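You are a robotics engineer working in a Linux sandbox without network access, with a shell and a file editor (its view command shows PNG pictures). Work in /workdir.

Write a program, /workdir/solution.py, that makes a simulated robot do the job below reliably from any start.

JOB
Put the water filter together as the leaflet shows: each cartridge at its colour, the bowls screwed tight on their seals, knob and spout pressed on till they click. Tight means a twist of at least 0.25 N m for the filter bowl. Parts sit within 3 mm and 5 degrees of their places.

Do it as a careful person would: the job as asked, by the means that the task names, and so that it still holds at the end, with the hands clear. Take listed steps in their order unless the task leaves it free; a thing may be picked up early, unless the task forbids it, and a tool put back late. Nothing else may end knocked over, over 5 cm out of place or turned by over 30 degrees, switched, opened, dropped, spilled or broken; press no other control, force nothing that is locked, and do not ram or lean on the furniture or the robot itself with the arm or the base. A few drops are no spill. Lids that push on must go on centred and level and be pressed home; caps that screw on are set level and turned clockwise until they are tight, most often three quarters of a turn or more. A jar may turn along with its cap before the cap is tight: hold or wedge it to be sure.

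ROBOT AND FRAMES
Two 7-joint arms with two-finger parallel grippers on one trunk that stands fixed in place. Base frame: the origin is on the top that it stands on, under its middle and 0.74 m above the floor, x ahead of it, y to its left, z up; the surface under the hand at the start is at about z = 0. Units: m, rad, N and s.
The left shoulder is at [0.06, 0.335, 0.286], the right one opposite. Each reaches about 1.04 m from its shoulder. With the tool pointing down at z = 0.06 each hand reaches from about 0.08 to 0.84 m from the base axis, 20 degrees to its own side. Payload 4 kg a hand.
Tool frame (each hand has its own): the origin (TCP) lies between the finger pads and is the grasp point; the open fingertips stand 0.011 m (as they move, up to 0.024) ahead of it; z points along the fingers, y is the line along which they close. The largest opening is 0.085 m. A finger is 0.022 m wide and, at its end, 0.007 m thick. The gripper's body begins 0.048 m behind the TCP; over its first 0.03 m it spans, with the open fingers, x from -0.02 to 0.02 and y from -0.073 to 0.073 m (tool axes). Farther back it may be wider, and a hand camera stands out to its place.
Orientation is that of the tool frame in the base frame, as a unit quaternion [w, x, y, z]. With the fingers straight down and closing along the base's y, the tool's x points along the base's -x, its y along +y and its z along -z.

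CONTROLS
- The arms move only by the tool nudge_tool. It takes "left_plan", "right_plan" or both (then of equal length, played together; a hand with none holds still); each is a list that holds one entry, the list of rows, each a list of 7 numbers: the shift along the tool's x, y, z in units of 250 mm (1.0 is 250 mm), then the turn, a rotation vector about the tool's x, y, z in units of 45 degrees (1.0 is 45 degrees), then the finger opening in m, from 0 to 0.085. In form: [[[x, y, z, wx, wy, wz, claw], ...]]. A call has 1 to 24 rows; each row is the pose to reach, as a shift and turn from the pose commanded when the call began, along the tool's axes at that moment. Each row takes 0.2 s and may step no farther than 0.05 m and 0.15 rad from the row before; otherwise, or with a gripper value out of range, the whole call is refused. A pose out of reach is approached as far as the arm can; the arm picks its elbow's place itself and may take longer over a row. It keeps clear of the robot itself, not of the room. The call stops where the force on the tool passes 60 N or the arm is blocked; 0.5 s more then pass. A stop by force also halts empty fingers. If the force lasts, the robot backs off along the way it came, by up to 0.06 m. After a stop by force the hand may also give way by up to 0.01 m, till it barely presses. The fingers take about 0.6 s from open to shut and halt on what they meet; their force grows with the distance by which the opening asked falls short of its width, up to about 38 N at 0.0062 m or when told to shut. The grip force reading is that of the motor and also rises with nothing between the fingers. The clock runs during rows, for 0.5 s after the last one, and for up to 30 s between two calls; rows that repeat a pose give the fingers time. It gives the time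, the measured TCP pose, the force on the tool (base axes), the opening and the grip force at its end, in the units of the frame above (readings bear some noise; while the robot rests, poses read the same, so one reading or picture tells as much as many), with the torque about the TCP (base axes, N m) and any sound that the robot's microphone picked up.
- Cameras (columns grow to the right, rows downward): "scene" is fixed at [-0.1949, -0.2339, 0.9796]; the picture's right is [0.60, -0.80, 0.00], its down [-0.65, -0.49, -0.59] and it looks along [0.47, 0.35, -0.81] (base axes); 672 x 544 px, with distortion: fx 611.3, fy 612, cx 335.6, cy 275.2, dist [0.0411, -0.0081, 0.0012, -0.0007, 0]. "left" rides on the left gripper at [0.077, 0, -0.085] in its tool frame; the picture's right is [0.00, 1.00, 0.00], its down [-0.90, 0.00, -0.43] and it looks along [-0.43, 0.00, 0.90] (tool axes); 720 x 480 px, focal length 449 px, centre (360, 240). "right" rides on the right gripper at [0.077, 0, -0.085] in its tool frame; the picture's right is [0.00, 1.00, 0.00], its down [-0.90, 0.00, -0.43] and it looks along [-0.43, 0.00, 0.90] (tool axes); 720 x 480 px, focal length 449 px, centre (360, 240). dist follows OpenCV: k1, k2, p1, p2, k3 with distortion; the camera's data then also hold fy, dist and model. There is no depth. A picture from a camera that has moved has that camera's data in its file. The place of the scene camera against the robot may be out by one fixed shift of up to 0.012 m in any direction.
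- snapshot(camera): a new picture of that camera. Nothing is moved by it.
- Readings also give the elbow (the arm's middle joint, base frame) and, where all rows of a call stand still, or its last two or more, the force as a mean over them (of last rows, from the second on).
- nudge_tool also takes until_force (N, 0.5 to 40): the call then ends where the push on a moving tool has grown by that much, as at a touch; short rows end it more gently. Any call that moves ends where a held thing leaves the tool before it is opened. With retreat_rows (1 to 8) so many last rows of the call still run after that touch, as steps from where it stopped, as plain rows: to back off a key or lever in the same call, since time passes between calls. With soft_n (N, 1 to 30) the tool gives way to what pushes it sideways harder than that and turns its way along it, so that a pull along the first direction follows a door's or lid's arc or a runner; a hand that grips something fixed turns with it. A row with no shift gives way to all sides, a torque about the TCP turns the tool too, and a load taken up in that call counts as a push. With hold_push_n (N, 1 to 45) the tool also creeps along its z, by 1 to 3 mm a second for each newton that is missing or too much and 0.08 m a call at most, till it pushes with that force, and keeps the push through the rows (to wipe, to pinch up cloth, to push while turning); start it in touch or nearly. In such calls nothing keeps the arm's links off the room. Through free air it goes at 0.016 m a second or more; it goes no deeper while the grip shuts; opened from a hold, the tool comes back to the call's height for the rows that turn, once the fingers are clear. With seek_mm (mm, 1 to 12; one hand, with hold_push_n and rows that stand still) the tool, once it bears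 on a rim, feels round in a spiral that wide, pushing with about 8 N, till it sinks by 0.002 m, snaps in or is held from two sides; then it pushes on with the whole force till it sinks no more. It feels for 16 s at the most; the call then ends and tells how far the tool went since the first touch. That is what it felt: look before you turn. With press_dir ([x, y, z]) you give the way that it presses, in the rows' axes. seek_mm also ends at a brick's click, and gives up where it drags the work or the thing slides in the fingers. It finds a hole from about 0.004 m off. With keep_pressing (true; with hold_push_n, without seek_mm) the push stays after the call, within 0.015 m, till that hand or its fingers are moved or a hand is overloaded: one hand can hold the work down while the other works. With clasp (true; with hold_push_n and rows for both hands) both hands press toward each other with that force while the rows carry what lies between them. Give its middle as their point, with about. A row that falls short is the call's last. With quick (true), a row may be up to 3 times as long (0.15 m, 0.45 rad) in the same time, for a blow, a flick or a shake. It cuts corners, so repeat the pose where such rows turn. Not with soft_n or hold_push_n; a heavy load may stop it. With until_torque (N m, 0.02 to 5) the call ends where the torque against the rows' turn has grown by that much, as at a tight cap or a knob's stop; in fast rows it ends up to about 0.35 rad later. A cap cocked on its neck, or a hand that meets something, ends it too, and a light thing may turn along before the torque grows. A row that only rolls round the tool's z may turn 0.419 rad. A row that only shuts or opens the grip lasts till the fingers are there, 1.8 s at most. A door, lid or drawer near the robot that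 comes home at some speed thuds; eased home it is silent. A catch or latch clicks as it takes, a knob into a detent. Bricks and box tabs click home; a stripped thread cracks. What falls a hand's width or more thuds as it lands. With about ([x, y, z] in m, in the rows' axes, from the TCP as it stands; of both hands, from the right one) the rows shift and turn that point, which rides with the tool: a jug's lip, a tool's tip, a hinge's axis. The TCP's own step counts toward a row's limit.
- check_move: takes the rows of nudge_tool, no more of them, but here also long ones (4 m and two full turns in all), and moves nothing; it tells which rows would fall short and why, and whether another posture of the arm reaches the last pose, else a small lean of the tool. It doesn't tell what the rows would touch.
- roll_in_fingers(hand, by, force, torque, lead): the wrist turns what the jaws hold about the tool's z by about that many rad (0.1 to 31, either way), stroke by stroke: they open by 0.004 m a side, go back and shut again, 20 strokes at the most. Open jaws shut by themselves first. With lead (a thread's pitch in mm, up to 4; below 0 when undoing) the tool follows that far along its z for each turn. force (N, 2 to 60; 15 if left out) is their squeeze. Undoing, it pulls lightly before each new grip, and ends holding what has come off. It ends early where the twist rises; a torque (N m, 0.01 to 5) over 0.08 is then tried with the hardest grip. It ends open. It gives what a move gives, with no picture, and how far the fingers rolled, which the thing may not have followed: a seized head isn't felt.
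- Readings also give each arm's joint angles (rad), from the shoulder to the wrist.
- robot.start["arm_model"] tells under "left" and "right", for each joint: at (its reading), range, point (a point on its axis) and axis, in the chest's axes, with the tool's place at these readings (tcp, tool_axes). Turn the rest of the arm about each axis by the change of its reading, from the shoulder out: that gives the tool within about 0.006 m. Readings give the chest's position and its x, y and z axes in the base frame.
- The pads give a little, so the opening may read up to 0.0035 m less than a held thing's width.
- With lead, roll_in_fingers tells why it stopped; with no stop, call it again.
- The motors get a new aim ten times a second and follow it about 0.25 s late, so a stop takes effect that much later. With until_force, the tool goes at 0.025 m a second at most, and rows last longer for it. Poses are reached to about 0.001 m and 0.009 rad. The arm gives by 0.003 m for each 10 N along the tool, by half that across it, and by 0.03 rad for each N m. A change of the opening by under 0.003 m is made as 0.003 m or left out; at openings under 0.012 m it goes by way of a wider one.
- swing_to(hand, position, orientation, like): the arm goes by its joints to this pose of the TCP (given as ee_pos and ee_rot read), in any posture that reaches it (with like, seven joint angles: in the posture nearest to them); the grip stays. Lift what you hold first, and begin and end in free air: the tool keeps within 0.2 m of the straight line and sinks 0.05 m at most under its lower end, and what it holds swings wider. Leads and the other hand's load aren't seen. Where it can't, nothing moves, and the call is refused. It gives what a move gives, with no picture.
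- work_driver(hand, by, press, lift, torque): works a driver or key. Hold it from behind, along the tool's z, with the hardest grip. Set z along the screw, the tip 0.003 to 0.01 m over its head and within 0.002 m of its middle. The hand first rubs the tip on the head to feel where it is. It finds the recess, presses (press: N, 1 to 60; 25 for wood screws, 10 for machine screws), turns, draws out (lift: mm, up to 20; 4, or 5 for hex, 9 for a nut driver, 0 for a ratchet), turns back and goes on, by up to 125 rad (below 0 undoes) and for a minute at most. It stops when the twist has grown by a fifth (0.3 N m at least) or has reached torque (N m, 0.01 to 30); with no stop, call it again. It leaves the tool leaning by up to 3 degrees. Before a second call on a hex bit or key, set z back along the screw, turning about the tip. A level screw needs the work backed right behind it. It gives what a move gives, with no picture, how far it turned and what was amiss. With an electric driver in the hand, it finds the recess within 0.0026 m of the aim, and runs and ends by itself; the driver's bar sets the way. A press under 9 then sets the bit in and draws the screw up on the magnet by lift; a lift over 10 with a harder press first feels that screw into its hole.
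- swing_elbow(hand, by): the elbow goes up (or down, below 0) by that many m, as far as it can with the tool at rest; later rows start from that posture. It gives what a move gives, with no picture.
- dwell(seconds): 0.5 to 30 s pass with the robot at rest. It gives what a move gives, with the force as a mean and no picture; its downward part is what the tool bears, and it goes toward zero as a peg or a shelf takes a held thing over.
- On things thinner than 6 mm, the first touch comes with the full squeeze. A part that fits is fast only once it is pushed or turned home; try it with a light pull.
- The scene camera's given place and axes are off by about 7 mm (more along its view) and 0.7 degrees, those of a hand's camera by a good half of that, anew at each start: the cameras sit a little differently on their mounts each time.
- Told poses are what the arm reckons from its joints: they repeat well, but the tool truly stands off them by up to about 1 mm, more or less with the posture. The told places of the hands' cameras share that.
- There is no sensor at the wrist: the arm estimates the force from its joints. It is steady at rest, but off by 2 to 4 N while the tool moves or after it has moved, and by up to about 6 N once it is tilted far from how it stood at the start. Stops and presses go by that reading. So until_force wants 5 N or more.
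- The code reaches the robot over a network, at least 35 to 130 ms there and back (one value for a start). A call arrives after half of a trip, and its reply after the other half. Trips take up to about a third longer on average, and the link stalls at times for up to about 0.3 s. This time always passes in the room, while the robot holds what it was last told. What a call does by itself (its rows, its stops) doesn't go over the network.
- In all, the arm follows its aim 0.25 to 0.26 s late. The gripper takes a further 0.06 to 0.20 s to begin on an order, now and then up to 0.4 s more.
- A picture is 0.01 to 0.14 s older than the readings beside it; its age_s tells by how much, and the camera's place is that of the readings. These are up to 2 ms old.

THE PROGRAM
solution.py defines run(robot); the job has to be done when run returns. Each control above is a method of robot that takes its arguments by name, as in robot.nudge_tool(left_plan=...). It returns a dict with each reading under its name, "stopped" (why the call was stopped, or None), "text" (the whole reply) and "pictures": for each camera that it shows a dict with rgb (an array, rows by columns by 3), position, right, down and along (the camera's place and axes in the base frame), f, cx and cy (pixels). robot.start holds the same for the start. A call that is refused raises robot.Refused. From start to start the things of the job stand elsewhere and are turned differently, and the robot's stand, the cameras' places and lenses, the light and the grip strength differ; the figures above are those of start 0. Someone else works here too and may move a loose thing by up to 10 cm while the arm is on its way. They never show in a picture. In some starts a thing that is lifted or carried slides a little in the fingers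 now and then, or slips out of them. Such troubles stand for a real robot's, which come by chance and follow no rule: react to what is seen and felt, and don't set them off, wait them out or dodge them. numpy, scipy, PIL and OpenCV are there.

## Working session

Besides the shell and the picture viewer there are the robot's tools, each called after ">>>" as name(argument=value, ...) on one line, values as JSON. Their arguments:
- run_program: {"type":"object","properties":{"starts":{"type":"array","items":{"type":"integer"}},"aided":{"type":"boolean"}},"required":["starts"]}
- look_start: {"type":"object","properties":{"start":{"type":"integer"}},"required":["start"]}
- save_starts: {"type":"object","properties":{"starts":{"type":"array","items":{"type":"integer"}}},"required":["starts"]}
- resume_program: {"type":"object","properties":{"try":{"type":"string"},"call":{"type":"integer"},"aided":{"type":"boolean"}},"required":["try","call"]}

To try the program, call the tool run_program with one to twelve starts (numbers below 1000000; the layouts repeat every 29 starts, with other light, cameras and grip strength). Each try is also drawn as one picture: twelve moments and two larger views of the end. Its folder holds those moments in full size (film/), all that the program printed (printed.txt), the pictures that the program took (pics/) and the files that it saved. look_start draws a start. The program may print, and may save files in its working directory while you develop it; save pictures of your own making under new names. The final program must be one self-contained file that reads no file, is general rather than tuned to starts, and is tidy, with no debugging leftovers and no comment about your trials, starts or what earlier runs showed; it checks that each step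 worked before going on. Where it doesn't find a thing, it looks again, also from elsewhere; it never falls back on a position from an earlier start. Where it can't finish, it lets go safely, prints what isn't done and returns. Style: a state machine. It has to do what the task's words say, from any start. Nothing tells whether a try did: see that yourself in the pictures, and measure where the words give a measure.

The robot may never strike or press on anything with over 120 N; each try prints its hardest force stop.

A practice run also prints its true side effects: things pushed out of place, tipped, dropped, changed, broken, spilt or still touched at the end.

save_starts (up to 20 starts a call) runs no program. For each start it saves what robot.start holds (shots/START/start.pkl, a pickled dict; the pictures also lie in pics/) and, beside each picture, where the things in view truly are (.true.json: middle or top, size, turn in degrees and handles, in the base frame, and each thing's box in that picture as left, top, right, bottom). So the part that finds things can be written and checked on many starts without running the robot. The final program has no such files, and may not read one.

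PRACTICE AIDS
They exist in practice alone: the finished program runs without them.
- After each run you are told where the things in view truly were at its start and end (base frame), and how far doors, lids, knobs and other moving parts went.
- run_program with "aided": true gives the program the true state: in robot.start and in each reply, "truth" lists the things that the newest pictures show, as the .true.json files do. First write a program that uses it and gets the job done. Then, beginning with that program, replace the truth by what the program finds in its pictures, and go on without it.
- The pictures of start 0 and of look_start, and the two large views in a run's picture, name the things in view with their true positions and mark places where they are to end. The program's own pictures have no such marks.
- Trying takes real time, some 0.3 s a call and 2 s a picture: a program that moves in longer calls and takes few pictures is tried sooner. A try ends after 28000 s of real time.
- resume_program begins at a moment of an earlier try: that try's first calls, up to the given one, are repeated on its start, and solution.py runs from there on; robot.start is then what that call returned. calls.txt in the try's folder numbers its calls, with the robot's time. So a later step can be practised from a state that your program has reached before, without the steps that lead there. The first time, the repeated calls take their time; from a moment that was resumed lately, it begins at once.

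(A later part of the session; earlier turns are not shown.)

>>> run_program(starts=[157,158,159,160,161,162,163,164,165,166,167,168], aided=true)

```text
start 157: the simulator could not run this start; take another

start 158: the program ran to its end; ended at 212 s after 99 calls; force stops 0; side effects: none; picture: runs/032_start158/film.png
truly, at the start (base frame, m): rubber seal middle [0.223, 0.294, 0.023], turned -89.0 degrees; white cartridge middle [0.472, 0.33, 0.052], turned 44.0 degrees; rubber seal middle [0.224, 0.214, 0.023], turned -89.0 degrees; green cartridge middle [0.493, 0.493, 0.052], turned -13.0 degrees; rubber seal middle [0.226, 0.134, 0.023], turned -89.0 degrees; black cartridge middle [0.291, 0.415, 0.052], turned 48.0 degrees; filter bowl middle [0.238, -0.195, 0.028], turned -83.0 degrees; filter bowl middle [0.503, -0.17, 0.028], turned 93.0 degrees; filter bowl middle [0.407, -0.308, 0.028], turned 59.0 degrees; spout middle [0.228, 0.029, 0.086], turned 1.0 degrees; tap knob middle [0.188, -0.082, 0.013], turned 13.0 degrees; parts board middle [0.225, 0.182, 0.016], turned -89.0 degrees; leaflet middle [0.627, 0.164, 0.133], turned -92.0 degrees
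truly, at the end (base frame, m): rubber seal middle [0.223, 0.294, 0.023], turned -89.0 degrees; white cartridge middle [0.472, 0.33, 0.052], turned 44.0 degrees; rubber seal middle [0.224, 0.214, 0.023], turned -89.0 degrees; green cartridge middle [0.493, 0.493, 0.052], turned -13.0 degrees; rubber seal middle [0.225, 0.134, 0.023], turned -89.0 degrees; black cartridge middle [0.291, 0.415, 0.052], turned 48.0 degrees; filter bowl middle [0.238, -0.195, 0.028], turned -83.0 degrees; filter bowl middle [0.503, -0.17, 0.028], turned 93.0 degrees; filter bowl middle [0.407, -0.308, 0.028], turned 59.0 degrees; spout middle [0.385, -0.035, 0.111], turned -90.0 degrees; tap knob middle [0.188, -0.082, 0.013], turned 13.0 degrees
The water filter is put together.
setbacks 0

start 159: the program ran to its end; ended at 189 s after 99 calls; force stops 0; side effects: none; picture: runs/032_start159/film.png
truly, at the start (base frame, m): rubber seal middle [0.29, 0.308, 0.023], turned -111.0 degrees; white cartridge middle [0.435, 0.384, 0.052], turned 87.0 degrees; rubber seal middle [0.261, 0.234, 0.023], turned -111.0 degrees; green cartridge middle [0.417, 0.494, 0.052], turned -51.0 degrees; rubber seal middle [0.233, 0.159, 0.023], turned -111.0 degrees; black cartridge middle [0.299, 0.41, 0.052], turned 10.0 degrees; filter bowl middle [0.183, -0.127, 0.028], turned 106.0 degrees; filter bowl middle [0.408, -0.152, 0.028], turned -84.0 degrees; filter bowl middle [0.455, -0.331, 0.028], turned -115.0 degrees; spout middle [0.195, 0.062, 0.086], turned -21.0 degrees; tap knob middle [0.234, -0.02, 0.013], turned 180.0 degrees; leaflet middle [0.602, 0.199, 0.133], turned -95.0 degrees; parts board middle [0.25, 0.204, 0.016], turned -111.0 degrees
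truly, at the end (base frame, m): rubber seal middle [0.29, 0.308, 0.023], turned -111.0 degrees; white cartridge middle [0.435, 0.384, 0.052], turned 87.0 degrees; rubber seal middle [0.261, 0.234, 0.023], turned -111.0 degrees; green cartridge middle [0.417, 0.494, 0.052], turned -51.0 degrees; rubber seal middle [0.232, 0.159, 0.023], turned -111.0 degrees; black cartridge middle [0.299, 0.41, 0.052], turned 10.0 degrees; filter bowl middle [0.183, -0.127, 0.028], turned 106.0 degrees; filter bowl middle [0.408, -0.152, 0.028], turned -84.0 degrees; filter bowl middle [0.455, -0.331, 0.028], turned -115.0 degrees; spout middle [0.385, -0.035, 0.111], turned -89.0 degrees; tap knob middle [0.234, -0.02, 0.013], turned 180.0 degrees
The water filter is put together.
setbacks 0

start 160: the simulator could not run this start; take another

start 161: the program ran to its end; ended at 214 s after 336 calls; force stops 0; side effects: none; picture: runs/032_start161/film.png
truly, at the start (base frame, m): rubber seal middle [0.404, -0.135, 0.023], turned 1.0 degrees; white cartridge middle [0.325, 0.113, 0.052], turned -33.0 degrees; rubber seal middle [0.484, -0.133, 0.023], turned 1.0 degrees; green cartridge middle [0.253, 0.111, 0.052], turned -177.0 degrees; rubber seal middle [0.564, -0.132, 0.023], turned 1.0 degrees; black cartridge middle [0.263, -0.131, 0.052], turned 59.0 degrees; filter bowl middle [0.668, -0.269, 0.028], turned -2.0 degrees; filter bowl middle [0.781, 0.087, 0.028], turned 165.0 degrees; filter bowl middle [0.982, 0.056, 0.028], turned -58.0 degrees; spout middle [0.668, -0.13, 0.086], turned 91.0 degrees; tap knob middle [0.744, -0.143, 0.013], turned 157.0 degrees; leaflet middle [0.523, 0.31, 0.133], turned 3.0 degrees; parts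 board middle [0.516, -0.133, 0.016], turned 1.0 degrees
truly, at the end (base frame, m): rubber seal middle [0.404, -0.135, 0.023], turned 1.0 degrees; white cartridge middle [0.325, 0.113, 0.052], turned -33.0 degrees; rubber seal middle [0.484, -0.133, 0.023], turned 1.0 degrees; green cartridge middle [0.253, 0.111, 0.052], turned -177.0 degrees; rubber seal middle [0.564, -0.132, 0.023], turned 1.0 degrees; black cartridge middle [0.263, -0.131, 0.052], turned 59.0 degrees; filter bowl middle [0.668, -0.269, 0.028], turned -2.0 degrees; filter bowl middle [0.781, 0.087, 0.028], turned 165.0 degrees; filter bowl middle [0.982, 0.056, 0.028], turned -58.0 degrees; spout middle [0.668, -0.13, 0.086], turned 91.0 degrees; tap knob middle [0.744, -0.143, 0.013], turned 157.0 degrees
The right hand leaves out a look at the head: the left arm finds no way to a resting place.
The right hand leaves out a look at the head: the left arm finds no way to a resting place.
The right hand leaves out a look at the head: the left arm finds no way to a resting place.
The right hand leaves out a look at the head: the left arm finds no way to a resting place.
The left hand stays where it is: the left hand fell short by 0.026 m and 0.03 rad.
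Not done: the whole assembly.
setbacks 60

start 162: the program ran to its end; ended at 245 s after 111 calls; force stops 0; side effects: none; picture: runs/032_start162/film.png
truly, at the start (base frame, m): rubber seal middle [0.231, 0.233, 0.023], turned -89.0 degrees; white cartridge middle [0.284, 0.334, 0.052], turned 51.0 degrees; rubber seal middle [0.233, 0.153, 0.023], turned -89.0 degrees; green cartridge middle [0.423, 0.354, 0.052], turned 46.0 degrees; rubber seal middle [0.234, 0.073, 0.023], turned -89.0 degrees; black cartridge middle [0.13, 0.208, 0.052], turned -69.0 degrees; filter bowl middle [0.217, -0.292, 0.028], turned 117.0 degrees; filter bowl middle [0.509, -0.302, 0.028], turned 22.0 degrees; filter bowl middle [0.366, -0.389, 0.028], turned -6.0 degrees; spout middle [0.236, -0.031, 0.086], turned 1.0 degrees; tap knob middle [0.18, -0.084, 0.013], turned 156.0 degrees; leaflet middle [0.538, 0.022, 0.133], turned -98.0 degrees; parts board middle [0.233, 0.121, 0.016], turned -89.0 degrees
truly, at the end (base frame, m): rubber seal middle [0.231, 0.232, 0.023], turned -89.0 degrees; white cartridge middle [0.284, 0.334, 0.052], turned 51.0 degrees; rubber seal middle [0.233, 0.152, 0.023], turned -89.0 degrees; green cartridge middle [0.423, 0.354, 0.052], turned 46.0 degrees; rubber seal middle [0.235, 0.073, 0.023], turned -89.0 degrees; black cartridge middle [0.13, 0.208, 0.052], turned -69.0 degrees; filter bowl middle [0.217, -0.292, 0.028], turned 117.0 degrees; filter bowl middle [0.509, -0.302, 0.028], turned 22.0 degrees; filter bowl middle [0.366, -0.389, 0.028], turned -6.0 degrees; spout middle [0.335, -0.085, 0.111], turned -90.0 degrees; tap knob middle [0.18, -0.084, 0.013], turned 156.0 degrees
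The water filter is put together.
setbacks 0

start 163: the program ran to its end; ended at 188 s after 104 calls; force stops 0; side effects: none; picture: runs/032_start163/film.png
truly, at the start (base frame, m): rubber seal middle [0.214, 0.311, 0.023], turned -97.0 degrees; white cartridge middle [0.44, 0.396, 0.052], turned 45.0 degrees; rubber seal middle [0.205, 0.232, 0.023], turned -97.0 degrees; green cartridge middle [0.228, 0.422, 0.052], turned -130.0 degrees; rubber seal middle [0.196, 0.152, 0.023], turned -97.0 degrees; black cartridge middle [0.111, 0.461, 0.052], turned 173.0 degrees; filter bowl middle [0.31, -0.119, 0.028], turned -58.0 degrees; filter bowl middle [0.439, -0.175, 0.028], turned 7.0 degrees; filter bowl middle [0.321, -0.288, 0.028], turned 128.0 degrees; spout middle [0.184, 0.049, 0.086], turned -7.0 degrees; tap knob middle [0.094, 0.05, 0.013], turned 7.0 degrees; leaflet middle [0.612, 0.123, 0.133], turned -91.0 degrees; parts board middle [0.201, 0.2, 0.016], turned -97.0 degrees
truly, at the end (base frame, m): rubber seal middle [0.214, 0.311, 0.023], turned -97.0 degrees; white cartridge middle [0.44, 0.396, 0.052], turned 45.0 degrees; rubber seal middle [0.205, 0.232, 0.023], turned -97.0 degrees; green cartridge middle [0.228, 0.422, 0.052], turned -130.0 degrees; rubber seal middle [0.196, 0.153, 0.023], turned -97.0 degrees; black cartridge middle [0.111, 0.461, 0.052], turned 173.0 degrees; filter bowl middle [0.31, -0.119, 0.028], turned -58.0 degrees; filter bowl middle [0.439, -0.175, 0.028], turned 7.0 degrees; filter bowl middle [0.321, -0.288, 0.028], turned 128.0 degrees; spout middle [0.335, 0.015, 0.111], turned -91.0 degrees; tap knob middle [0.094, 0.05, 0.013], turned 7.0 degrees
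The water filter is put together.
setbacks 0

start 164: the simulator could not run this start; take another

start 165: the program ran to its end; ended at 278 s after 350 calls; force stops 0; side effects: pressed on houses opposite with the arm or base; picture: runs/032_start165/film.png
truly, at the start (base frame, m): rubber seal middle [0.724, 0.08, 0.023], turned -177.0 degrees; white cartridge middle [0.821, -0.006, 0.052], turned 60.0 degrees; rubber seal middle [0.645, 0.076, 0.023], turned -177.0 degrees; green cartridge middle [0.881, 0.079, 0.052], turned -16.0 degrees; rubber seal middle [0.565, 0.072, 0.023], turned -177.0 degrees; black cartridge middle [0.808, 0.104, 0.052], turned -119.0 degrees; filter bowl middle [0.214, 0.129, 0.028], turned 74.0 degrees; filter bowl middle [0.296, -0.111, 0.028], turned 14.0 degrees; filter bowl middle [0.147, -0.154, 0.028], turned 15.0 degrees; spout middle [0.46, 0.066, 0.086], turned -87.0 degrees; tap knob middle [0.476, 0.18, 0.013], turned -60.0 degrees; leaflet middle [0.484, -0.302, 0.133], turned 179.0 degrees; parts board middle [0.613, 0.074, 0.016], turned -177.0 degrees
truly, at the end (base frame, m): rubber seal middle [0.724, 0.08, 0.023], turned -177.0 degrees; white cartridge middle [0.821, -0.006, 0.052], turned 60.0 degrees; rubber seal middle [0.645, 0.076, 0.023], turned -177.0 degrees; green cartridge middle [0.881, 0.079, 0.052], turned -16.0 degrees; rubber seal middle [0.565, 0.072, 0.023], turned -177.0 degrees; black cartridge middle [0.808, 0.104, 0.052], turned -119.0 degrees; filter bowl middle [0.214, 0.129, 0.028], turned 74.0 degrees; filter bowl middle [0.296, -0.111, 0.028], turned 14.0 degrees; filter bowl middle [0.147, -0.154, 0.028], turned 15.0 degrees; spout middle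 [0.46, 0.066, 0.086], turned -87.0 degrees; tap knob middle [0.476, 0.18, 0.013], turned -60.0 degrees
The left hand leaves out a look at the head: the right arm finds no way to a resting place.
The left hand leaves out a look at the head: the right arm finds no way to a resting place.
The left hand leaves out a look at the head: the right arm finds no way to a resting place.
The left hand leaves out a look at the head: the right arm finds no way to a resting place.
The left hand leaves out a look at the head: the right arm finds no way to a resting place.
The left hand leaves out a look at the head: the right arm finds no way to a resting place.
The right hand stays where it is: the right hand was stopped: stopped (right hand): the arm was blocked (hand on something outside); the commanded pose is now the measured one.
Not done: the whole assembly.
setbacks 60

start 166: the program ran to its end; ended at 199 s after 104 calls; force stops 0; side effects: none; picture: runs/032_start166/film.png
truly, at the start (base frame, m): rubber seal middle [0.217, 0.276, 0.023], turned -86.0 degrees; white cartridge middle [0.484, 0.329, 0.052], turned 94.0 degrees; rubber seal middle [0.223, 0.196, 0.023], turned -86.0 degrees; green cartridge middle [0.348, 0.44, 0.052], turned 0.0 degrees; rubber seal middle [0.229, 0.116, 0.023], turned -86.0 degrees; black cartridge middle [0.223, 0.401, 0.052], turned -150.0 degrees; filter bowl middle [0.508, -0.167, 0.028], turned 55.0 degrees; filter bowl middle [0.36, -0.239, 0.028], turned -61.0 degrees; spout middle [0.237, 0.012, 0.086], turned 4.0 degrees; tap knob middle [0.303, -0.063, 0.013], turned -167.0 degrees; leaflet middle [0.629, 0.155, 0.133], turned -93.0 degrees; parts board middle [0.226, 0.164, 0.016], turned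 -86.0 degrees
truly, at the end (base frame, m): rubber seal middle [0.218, 0.276, 0.023], turned -86.0 degrees; white cartridge middle [0.484, 0.329, 0.052], turned 94.0 degrees; rubber seal middle [0.224, 0.196, 0.023], turned -86.0 degrees; green cartridge middle [0.348, 0.44, 0.052], turned 0.0 degrees; rubber seal middle [0.23, 0.117, 0.023], turned -86.0 degrees; black cartridge middle [0.223, 0.401, 0.052], turned -150.0 degrees; filter bowl middle [0.119, -0.098, 0.028], turned 147.0 degrees; filter bowl middle [0.508, -0.167, 0.028], turned 55.0 degrees; filter bowl middle [0.36, -0.239, 0.028], turned -61.0 degrees; spout middle [0.385, -0.034, 0.111], turned -92.0 degrees; tap knob middle [0.303, -0.063, 0.013], turned -167.0 degrees
The water filter is put together.
setbacks 0

start 167: the program ran to its end; ended at 232 s after 99 calls; force stops 0; side effects: none; picture: runs/032_start167/film.png
truly, at the start (base frame, m): rubber seal middle [0.229, 0.318, 0.023], turned -80.0 degrees; white cartridge middle [0.459, 0.414, 0.052], turned -46.0 degrees; rubber seal middle [0.242, 0.239, 0.023], turned -80.0 degrees; green cartridge middle [0.258, 0.504, 0.052], turned -31.0 degrees; rubber seal middle [0.256, 0.16, 0.023], turned -80.0 degrees; black cartridge middle [0.395, 0.378, 0.052], turned 117.0 degrees; filter bowl middle [0.299, -0.283, 0.028], turned -107.0 degrees; filter bowl middle [0.411, -0.147, 0.028], turned 95.0 degrees; filter bowl middle [0.439, -0.306, 0.028], turned 8.0 degrees; spout middle [0.273, 0.057, 0.086], turned 10.0 degrees; tap knob middle [0.244, -0.132, 0.013], turned -159.0 degrees; leaflet middle [0.621, 0.114, 0.133], turned -92.0 degrees; parts board middle [0.247, 0.207, 0.016], turned -80.0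 degrees
truly, at the end (base frame, m): rubber seal middle [0.229, 0.317, 0.023], turned -80.0 degrees; white cartridge middle [0.459, 0.414, 0.052], turned -46.0 degrees; rubber seal middle [0.243, 0.238, 0.023], turned -80.0 degrees; green cartridge middle [0.258, 0.504, 0.052], turned -31.0 degrees; rubber seal middle [0.256, 0.16, 0.023], turned -80.0 degrees; black cartridge middle [0.395, 0.378, 0.052], turned 117.0 degrees; filter bowl middle [0.299, -0.283, 0.028], turned -107.0 degrees; filter bowl middle [0.411, -0.147, 0.028], turned 95.0 degrees; filter bowl middle [0.439, -0.306, 0.028], turned 8.0 degrees; spout middle [0.385, -0.034, 0.111], turned -92.0 degrees; tap knob middle [0.244, -0.132, 0.013], turned -159.0 degrees
The water filter is put together.
setbacks 0

start 168: the program ran to its end; ended at 203 s after 106 calls; force stops 0; side effects: none; picture: runs/032_start168/film.png
truly, at the start (base frame, m): rubber seal middle [0.145, 0.199, 0.023], turned -74.0 degrees; white cartridge middle [0.275, 0.333, 0.052], turned -109.0 degrees; rubber seal middle [0.167, 0.123, 0.023], turned -74.0 degrees; green cartridge middle [0.206, 0.374, 0.052], turned -95.0 degrees; rubber seal middle [0.19, 0.046, 0.023], turned -74.0 degrees; black cartridge middle [0.295, 0.243, 0.052], turned -132.0 degrees; filter bowl middle [0.208, -0.308, 0.028], turned -85.0 degrees; filter bowl middle [0.515, -0.187, 0.028], turned 124.0 degrees; filter bowl middle [0.45, -0.328, 0.028], turned 161.0 degrees; spout middle [0.219, -0.054, 0.086], turned 16.0 degrees; tap knob middle [0.245, -0.158, 0.013], turned 142.0 degrees; leaflet middle [0.583, 0.112, 0.133], turned -97.0 degrees
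truly, at the end (base frame, m): rubber seal middle [0.145, 0.2, 0.023], turned -74.0 degrees; white cartridge middle [0.275, 0.333, 0.052], turned -109.0 degrees; rubber seal middle [0.167, 0.123, 0.023], turned -74.0 degrees; green cartridge middle [0.206, 0.374, 0.052], turned -95.0 degrees; rubber seal middle [0.19, 0.046, 0.023], turned -74.0 degrees; black cartridge middle [0.295, 0.243, 0.052], turned -132.0 degrees; filter bowl middle [0.208, -0.308, 0.028], turned -85.0 degrees; filter bowl middle [0.515, -0.187, 0.028], turned 124.0 degrees; filter bowl middle [0.45, -0.328, 0.028], turned 161.0 degrees; spout middle [0.335, -0.085, 0.111], turned -90.0 degrees; tap knob middle [0.245, -0.158, 0.013], turned 142.0 degrees
The water filter is put together.
setbacks 0
```

```bash
cd /workdir/runs && ls | grep 032 | tr '\n' ' '; for n in 158 159 162 163 166 167 168; do echo == $n; grep "lost\|measure\|hangs\|hand \|feel\|snap\|LOSE" 032_start$n/log.txt | cut -c1-170; done; for n in 161 165; do echo == $n; head -24 032_start$n/log.txt | cut -c1-200; done
```

```text
032_start157 032_start158 032_start159 032_start160 032_start161 032_start162 032_start163 032_start164 032_start165 032_start166 032_start167 032_start168 == 158
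  43.2    lost []
  43.2    lost []
 148.3    measure 2 0.82 
 168.6    feel short 0.6 z 138.8
 174.6    hangs False [0.41, 0.95] [([0.224, 0.182, 0.016], 0)]
 185.3    hand ['r'] expected err [0.1, 0.7, 0.0] tilt 0/0 yawerr -1 fitted err [-1.0, 0.8, 0.3] tilt 1/0 yawerr -1
 189.4    feel short 12.0 z 164.3
 196.4   push 30 z 162.9 [-7.1, 8.4, 29.0] snap 
== 159
  46.9    lost []
  46.9    lost []
 115.9    measure 2 0.78 
 144.8    feel short 0.2 z 139.1
 149.8    hangs False [0.0, 1.0] [([0.249, 0.204, 0.016], 0)]
 160.8    hand ['l'] expected err [0.2, 0.1, -0.3] tilt 0/0 yawerr 1 fitted err [-0.5, 0.2, -2.2] tilt 0/0 yawerr 1
 164.9    feel short 14.1 z 168.3
 168.7   push 18 z 163.1 [-5.9, -5.3, 18.0] snap 
== 162
  48.8    lost ['bowl']
  84.8    lost []
 174.6    measure 2 0.83 
 184.7    feel short 1.2 z 139.9
 190.9    hangs False [0.41, 0.91] [([0.234, 0.121, 0.016], 0)]
 207.7    hand ['l'] expected err [-0.8, -1.1, -1.1] tilt 0/1 yawerr 1 fitted err [1.7, -0.8, -0.3] tilt 1/1 yawerr 1
 214.1    feel short 10.5 z 164.3
 217.7   push 18 z 163.2 [-0.2, -2.8, 18.0] snap 
== 163
  48.9    lost []
  48.9    lost []
 119.6    measure 2 0.78 
 130.7    feel short 0.5 z 138.9
 136.6    hangs False [0.38, 0.96] [([0.201, 0.2, 0.016], 0)]
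 151.9    hand ['r'] expected err [0.1, -0.5, -0.5] tilt 0/1 yawerr -0 fitted err [-0.9, -0.5, -1.5] tilt 1/1 yawerr -0
 157.0    feel short 10.7 z 164.1
 164.1   push 30 z 162.7 [-5.4, 7.7, 29.5] snap 
== 166
  47.6    lost ['bowl']
  55.5    lost []
 134.8    measure 2 0.91 
 148.2    feel short 0.9 z 138.4
 153.1    hangs False [0.41, 0.96] [([0.226, 0.164, 0.016], 0)]
 164.2    hand ['r'] expected err [-1.0, 0.1, -0.0] tilt 0/0 yawerr -0 fitted err [-0.1, 0.3, -0.8] tilt 0/0 yawerr 0
 170.4    feel short 11.1 z 164.7
 177.8   push 30 z 161.9 [-9.0, 6.6, 29.2] snap 
== 167
  48.6    lost []
  48.6    lost []
 155.0    measure 2 0.79 
 182.2    feel short 1.0 z 138.6
 188.4    hangs False [0.43, 0.96] [([0.248, 0.207, 0.016], 0)]
 200.6    hand ['r'] expected err [-2.0, -1.3, 0.7] tilt 0/1 yawerr 2 fitted err [-0.5, -1.1, 0.9] tilt 0/1 yawerr 2
 206.9    feel short 12.7 z 164.1
 212.4   push 24 z 162.4 [-5.8, 5.0, 24.0] snap 
== 168
  48.0    lost []
  48.0    lost []
 131.0    measure 2 0.77 
 139.8    feel short 0.5 z 139.0
 146.6    hangs False [0.36, 0.96] [([0.176, 0.092, 0.016], 0)]
 163.5    hand ['l'] expected err [-0.5, 0.1, -0.7] tilt 0/0 yawerr -0 fitted err [-0.5, 0.3, 0.1] tilt 0/0 yawerr 0
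 169.5    feel short 11.5 z 164.4
 174.7   push 24 z 162.6 [-5.1, -4.0, 24.3] snap 
== 161
/workdir/runs/032_start161
   0.0 survey  #0
   5.2    swing 
   9.6    swing 
  19.9 take_stock  #3
  33.2 >> The right hand leaves out a look at the head: the left arm finds no way to a resting place.
  33.2 >> The right hand leaves out a look at the head: the left arm finds no way to a resting place.
  33.2 >> Setback in take_stock: the right camera can't be brought to see the head.
  33.2 recover  #5
  33.2 survey  #5
  46.1    swing 
  48.5    swing 
  48.5 take_stock  #8
  53.6    swing 
  56.8    swing 
  60.9    swing 
  73.4 >> The right hand leaves out a look at the head: the left arm finds no way to a resting place.
  73.4 >> The right hand leaves out a look at the head: the left arm finds no way to a resting place.
  73.4 >> Setback in take_stock: the right camera can't be brought to see the head.
  73.4 recover  #10
  73.4 survey  #10
  82.4   !!  stopped in row 13 (left hand): the arm was blocked (upper arm on something outside); the commanded pose is now the measured one 
  82.4 >> Setback in survey: the left hand was stopped: stopped in row 13 (left hand): the arm was blocked (upper arm on something outside); the commanded pose is now the measured one.
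  82.4 recover  #11
== 165
/workdir/runs/032_start165
   0.0 survey  #0
   4.3    swing 
   8.5    swing 
  19.0 take_stock  #3
  32.0 >> The left hand leaves out a look at the head: the right arm finds no way to a resting place.
  32.0 >> The left hand leaves out a look at the head: the right arm finds no way to a resting place.
  32.0 >> Setback in take_stock: the left camera can't be brought to see the head.
  32.0 recover  #5
  32.0 survey  #5
  41.6   !!  stopped in row 14 (right hand): the arm was blocked (upper arm on something outside); the commanded pose is now the measured one 
  41.6 >> Setback in survey: the right hand was stopped: stopped in row 14 (right hand): the arm was blocked (upper arm on something outside); the commanded pose is now the measured one.
  41.6 recover  #6
  41.6 survey  #6
  48.0    swing 
  50.4    swing 
  50.4 take_stock  #9
  55.2    swing 
  57.9    swing 
  61.6    swing 
  68.9 >> The left hand leaves out a look at the head: the right arm finds no way to a resting place.
  68.9 >> The left hand leaves out a look at the head: the right arm finds no way to a resting place.
  68.9 >> Setback in take_stock: the left camera can't be brought to see the head.
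  68.9 recover  #11
```

```bash
cd /workdir; ls; ls src dev; wc -l src/*; ls -d */ | head -50; ls runs 2>/dev/null | tail -30
```

```text
dev
pics
runs
shots
solution.py
src
start0
view
dev:
base.py
build.sh
c1.py
c10.py
c11.py
c2.py
c3.py
c4.py
c5.py
c6.py
c7.py
c8.py
c9.py
col.py
d1.py
data.py
e1.py
e2.py
e3.py
e4.py
e5.py
ed.py
fake.py
geo0.py
hooks.py
k0.pkl
kin.py
ld.py
m1.py
montage.py
o_cap.py
o_ks.py
o_mix.py
o_noseal.py
o_s.py
p1.py
q1.py
q2.py
q3.py
s1.py
s2.py
s3.py
s4.py
s5.py
sb.sh
shape.py
t1.py
t2.py
t3.py
t4.py
t5.py
t6.py
v1.py
v2.py
v3.py
v4.py
x_common.py
x_knob_ok.py
x_run.py
x_seal_ok.py
x_swing.py
xb.sh

src:
00_head.py
10_geometry.py
20_arm.py
30_views.py
32_outlines.py
40_things.py
45_finding.py
50_scene.py
55_plans.py
60_job.py
    12 src/00_head.py
   171 src/10_geometry.py
   394 src/20_arm.py
    88 src/30_views.py
   201 src/32_outlines.py
   139 src/40_things.py
   229 src/45_finding.py
   150 src/50_scene.py
   157 src/55_plans.py
   541 src/60_job.py
  2082 total
dev/
pics/
runs/
shots/
src/
start0/
view/
030_start116
030_start117
030_start118
030_start119
030_start121
030_start122
031_start145
031_start146
031_start147
031_start148
031_start149
031_start150
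031_start151
031_start152
031_start153
031_start154
031_start155
031_start156
032_start157
032_start158
032_start159
032_start160
032_start161
032_start162
032_start163
032_start164
032_start165
032_start166
032_start167
032_start168
```

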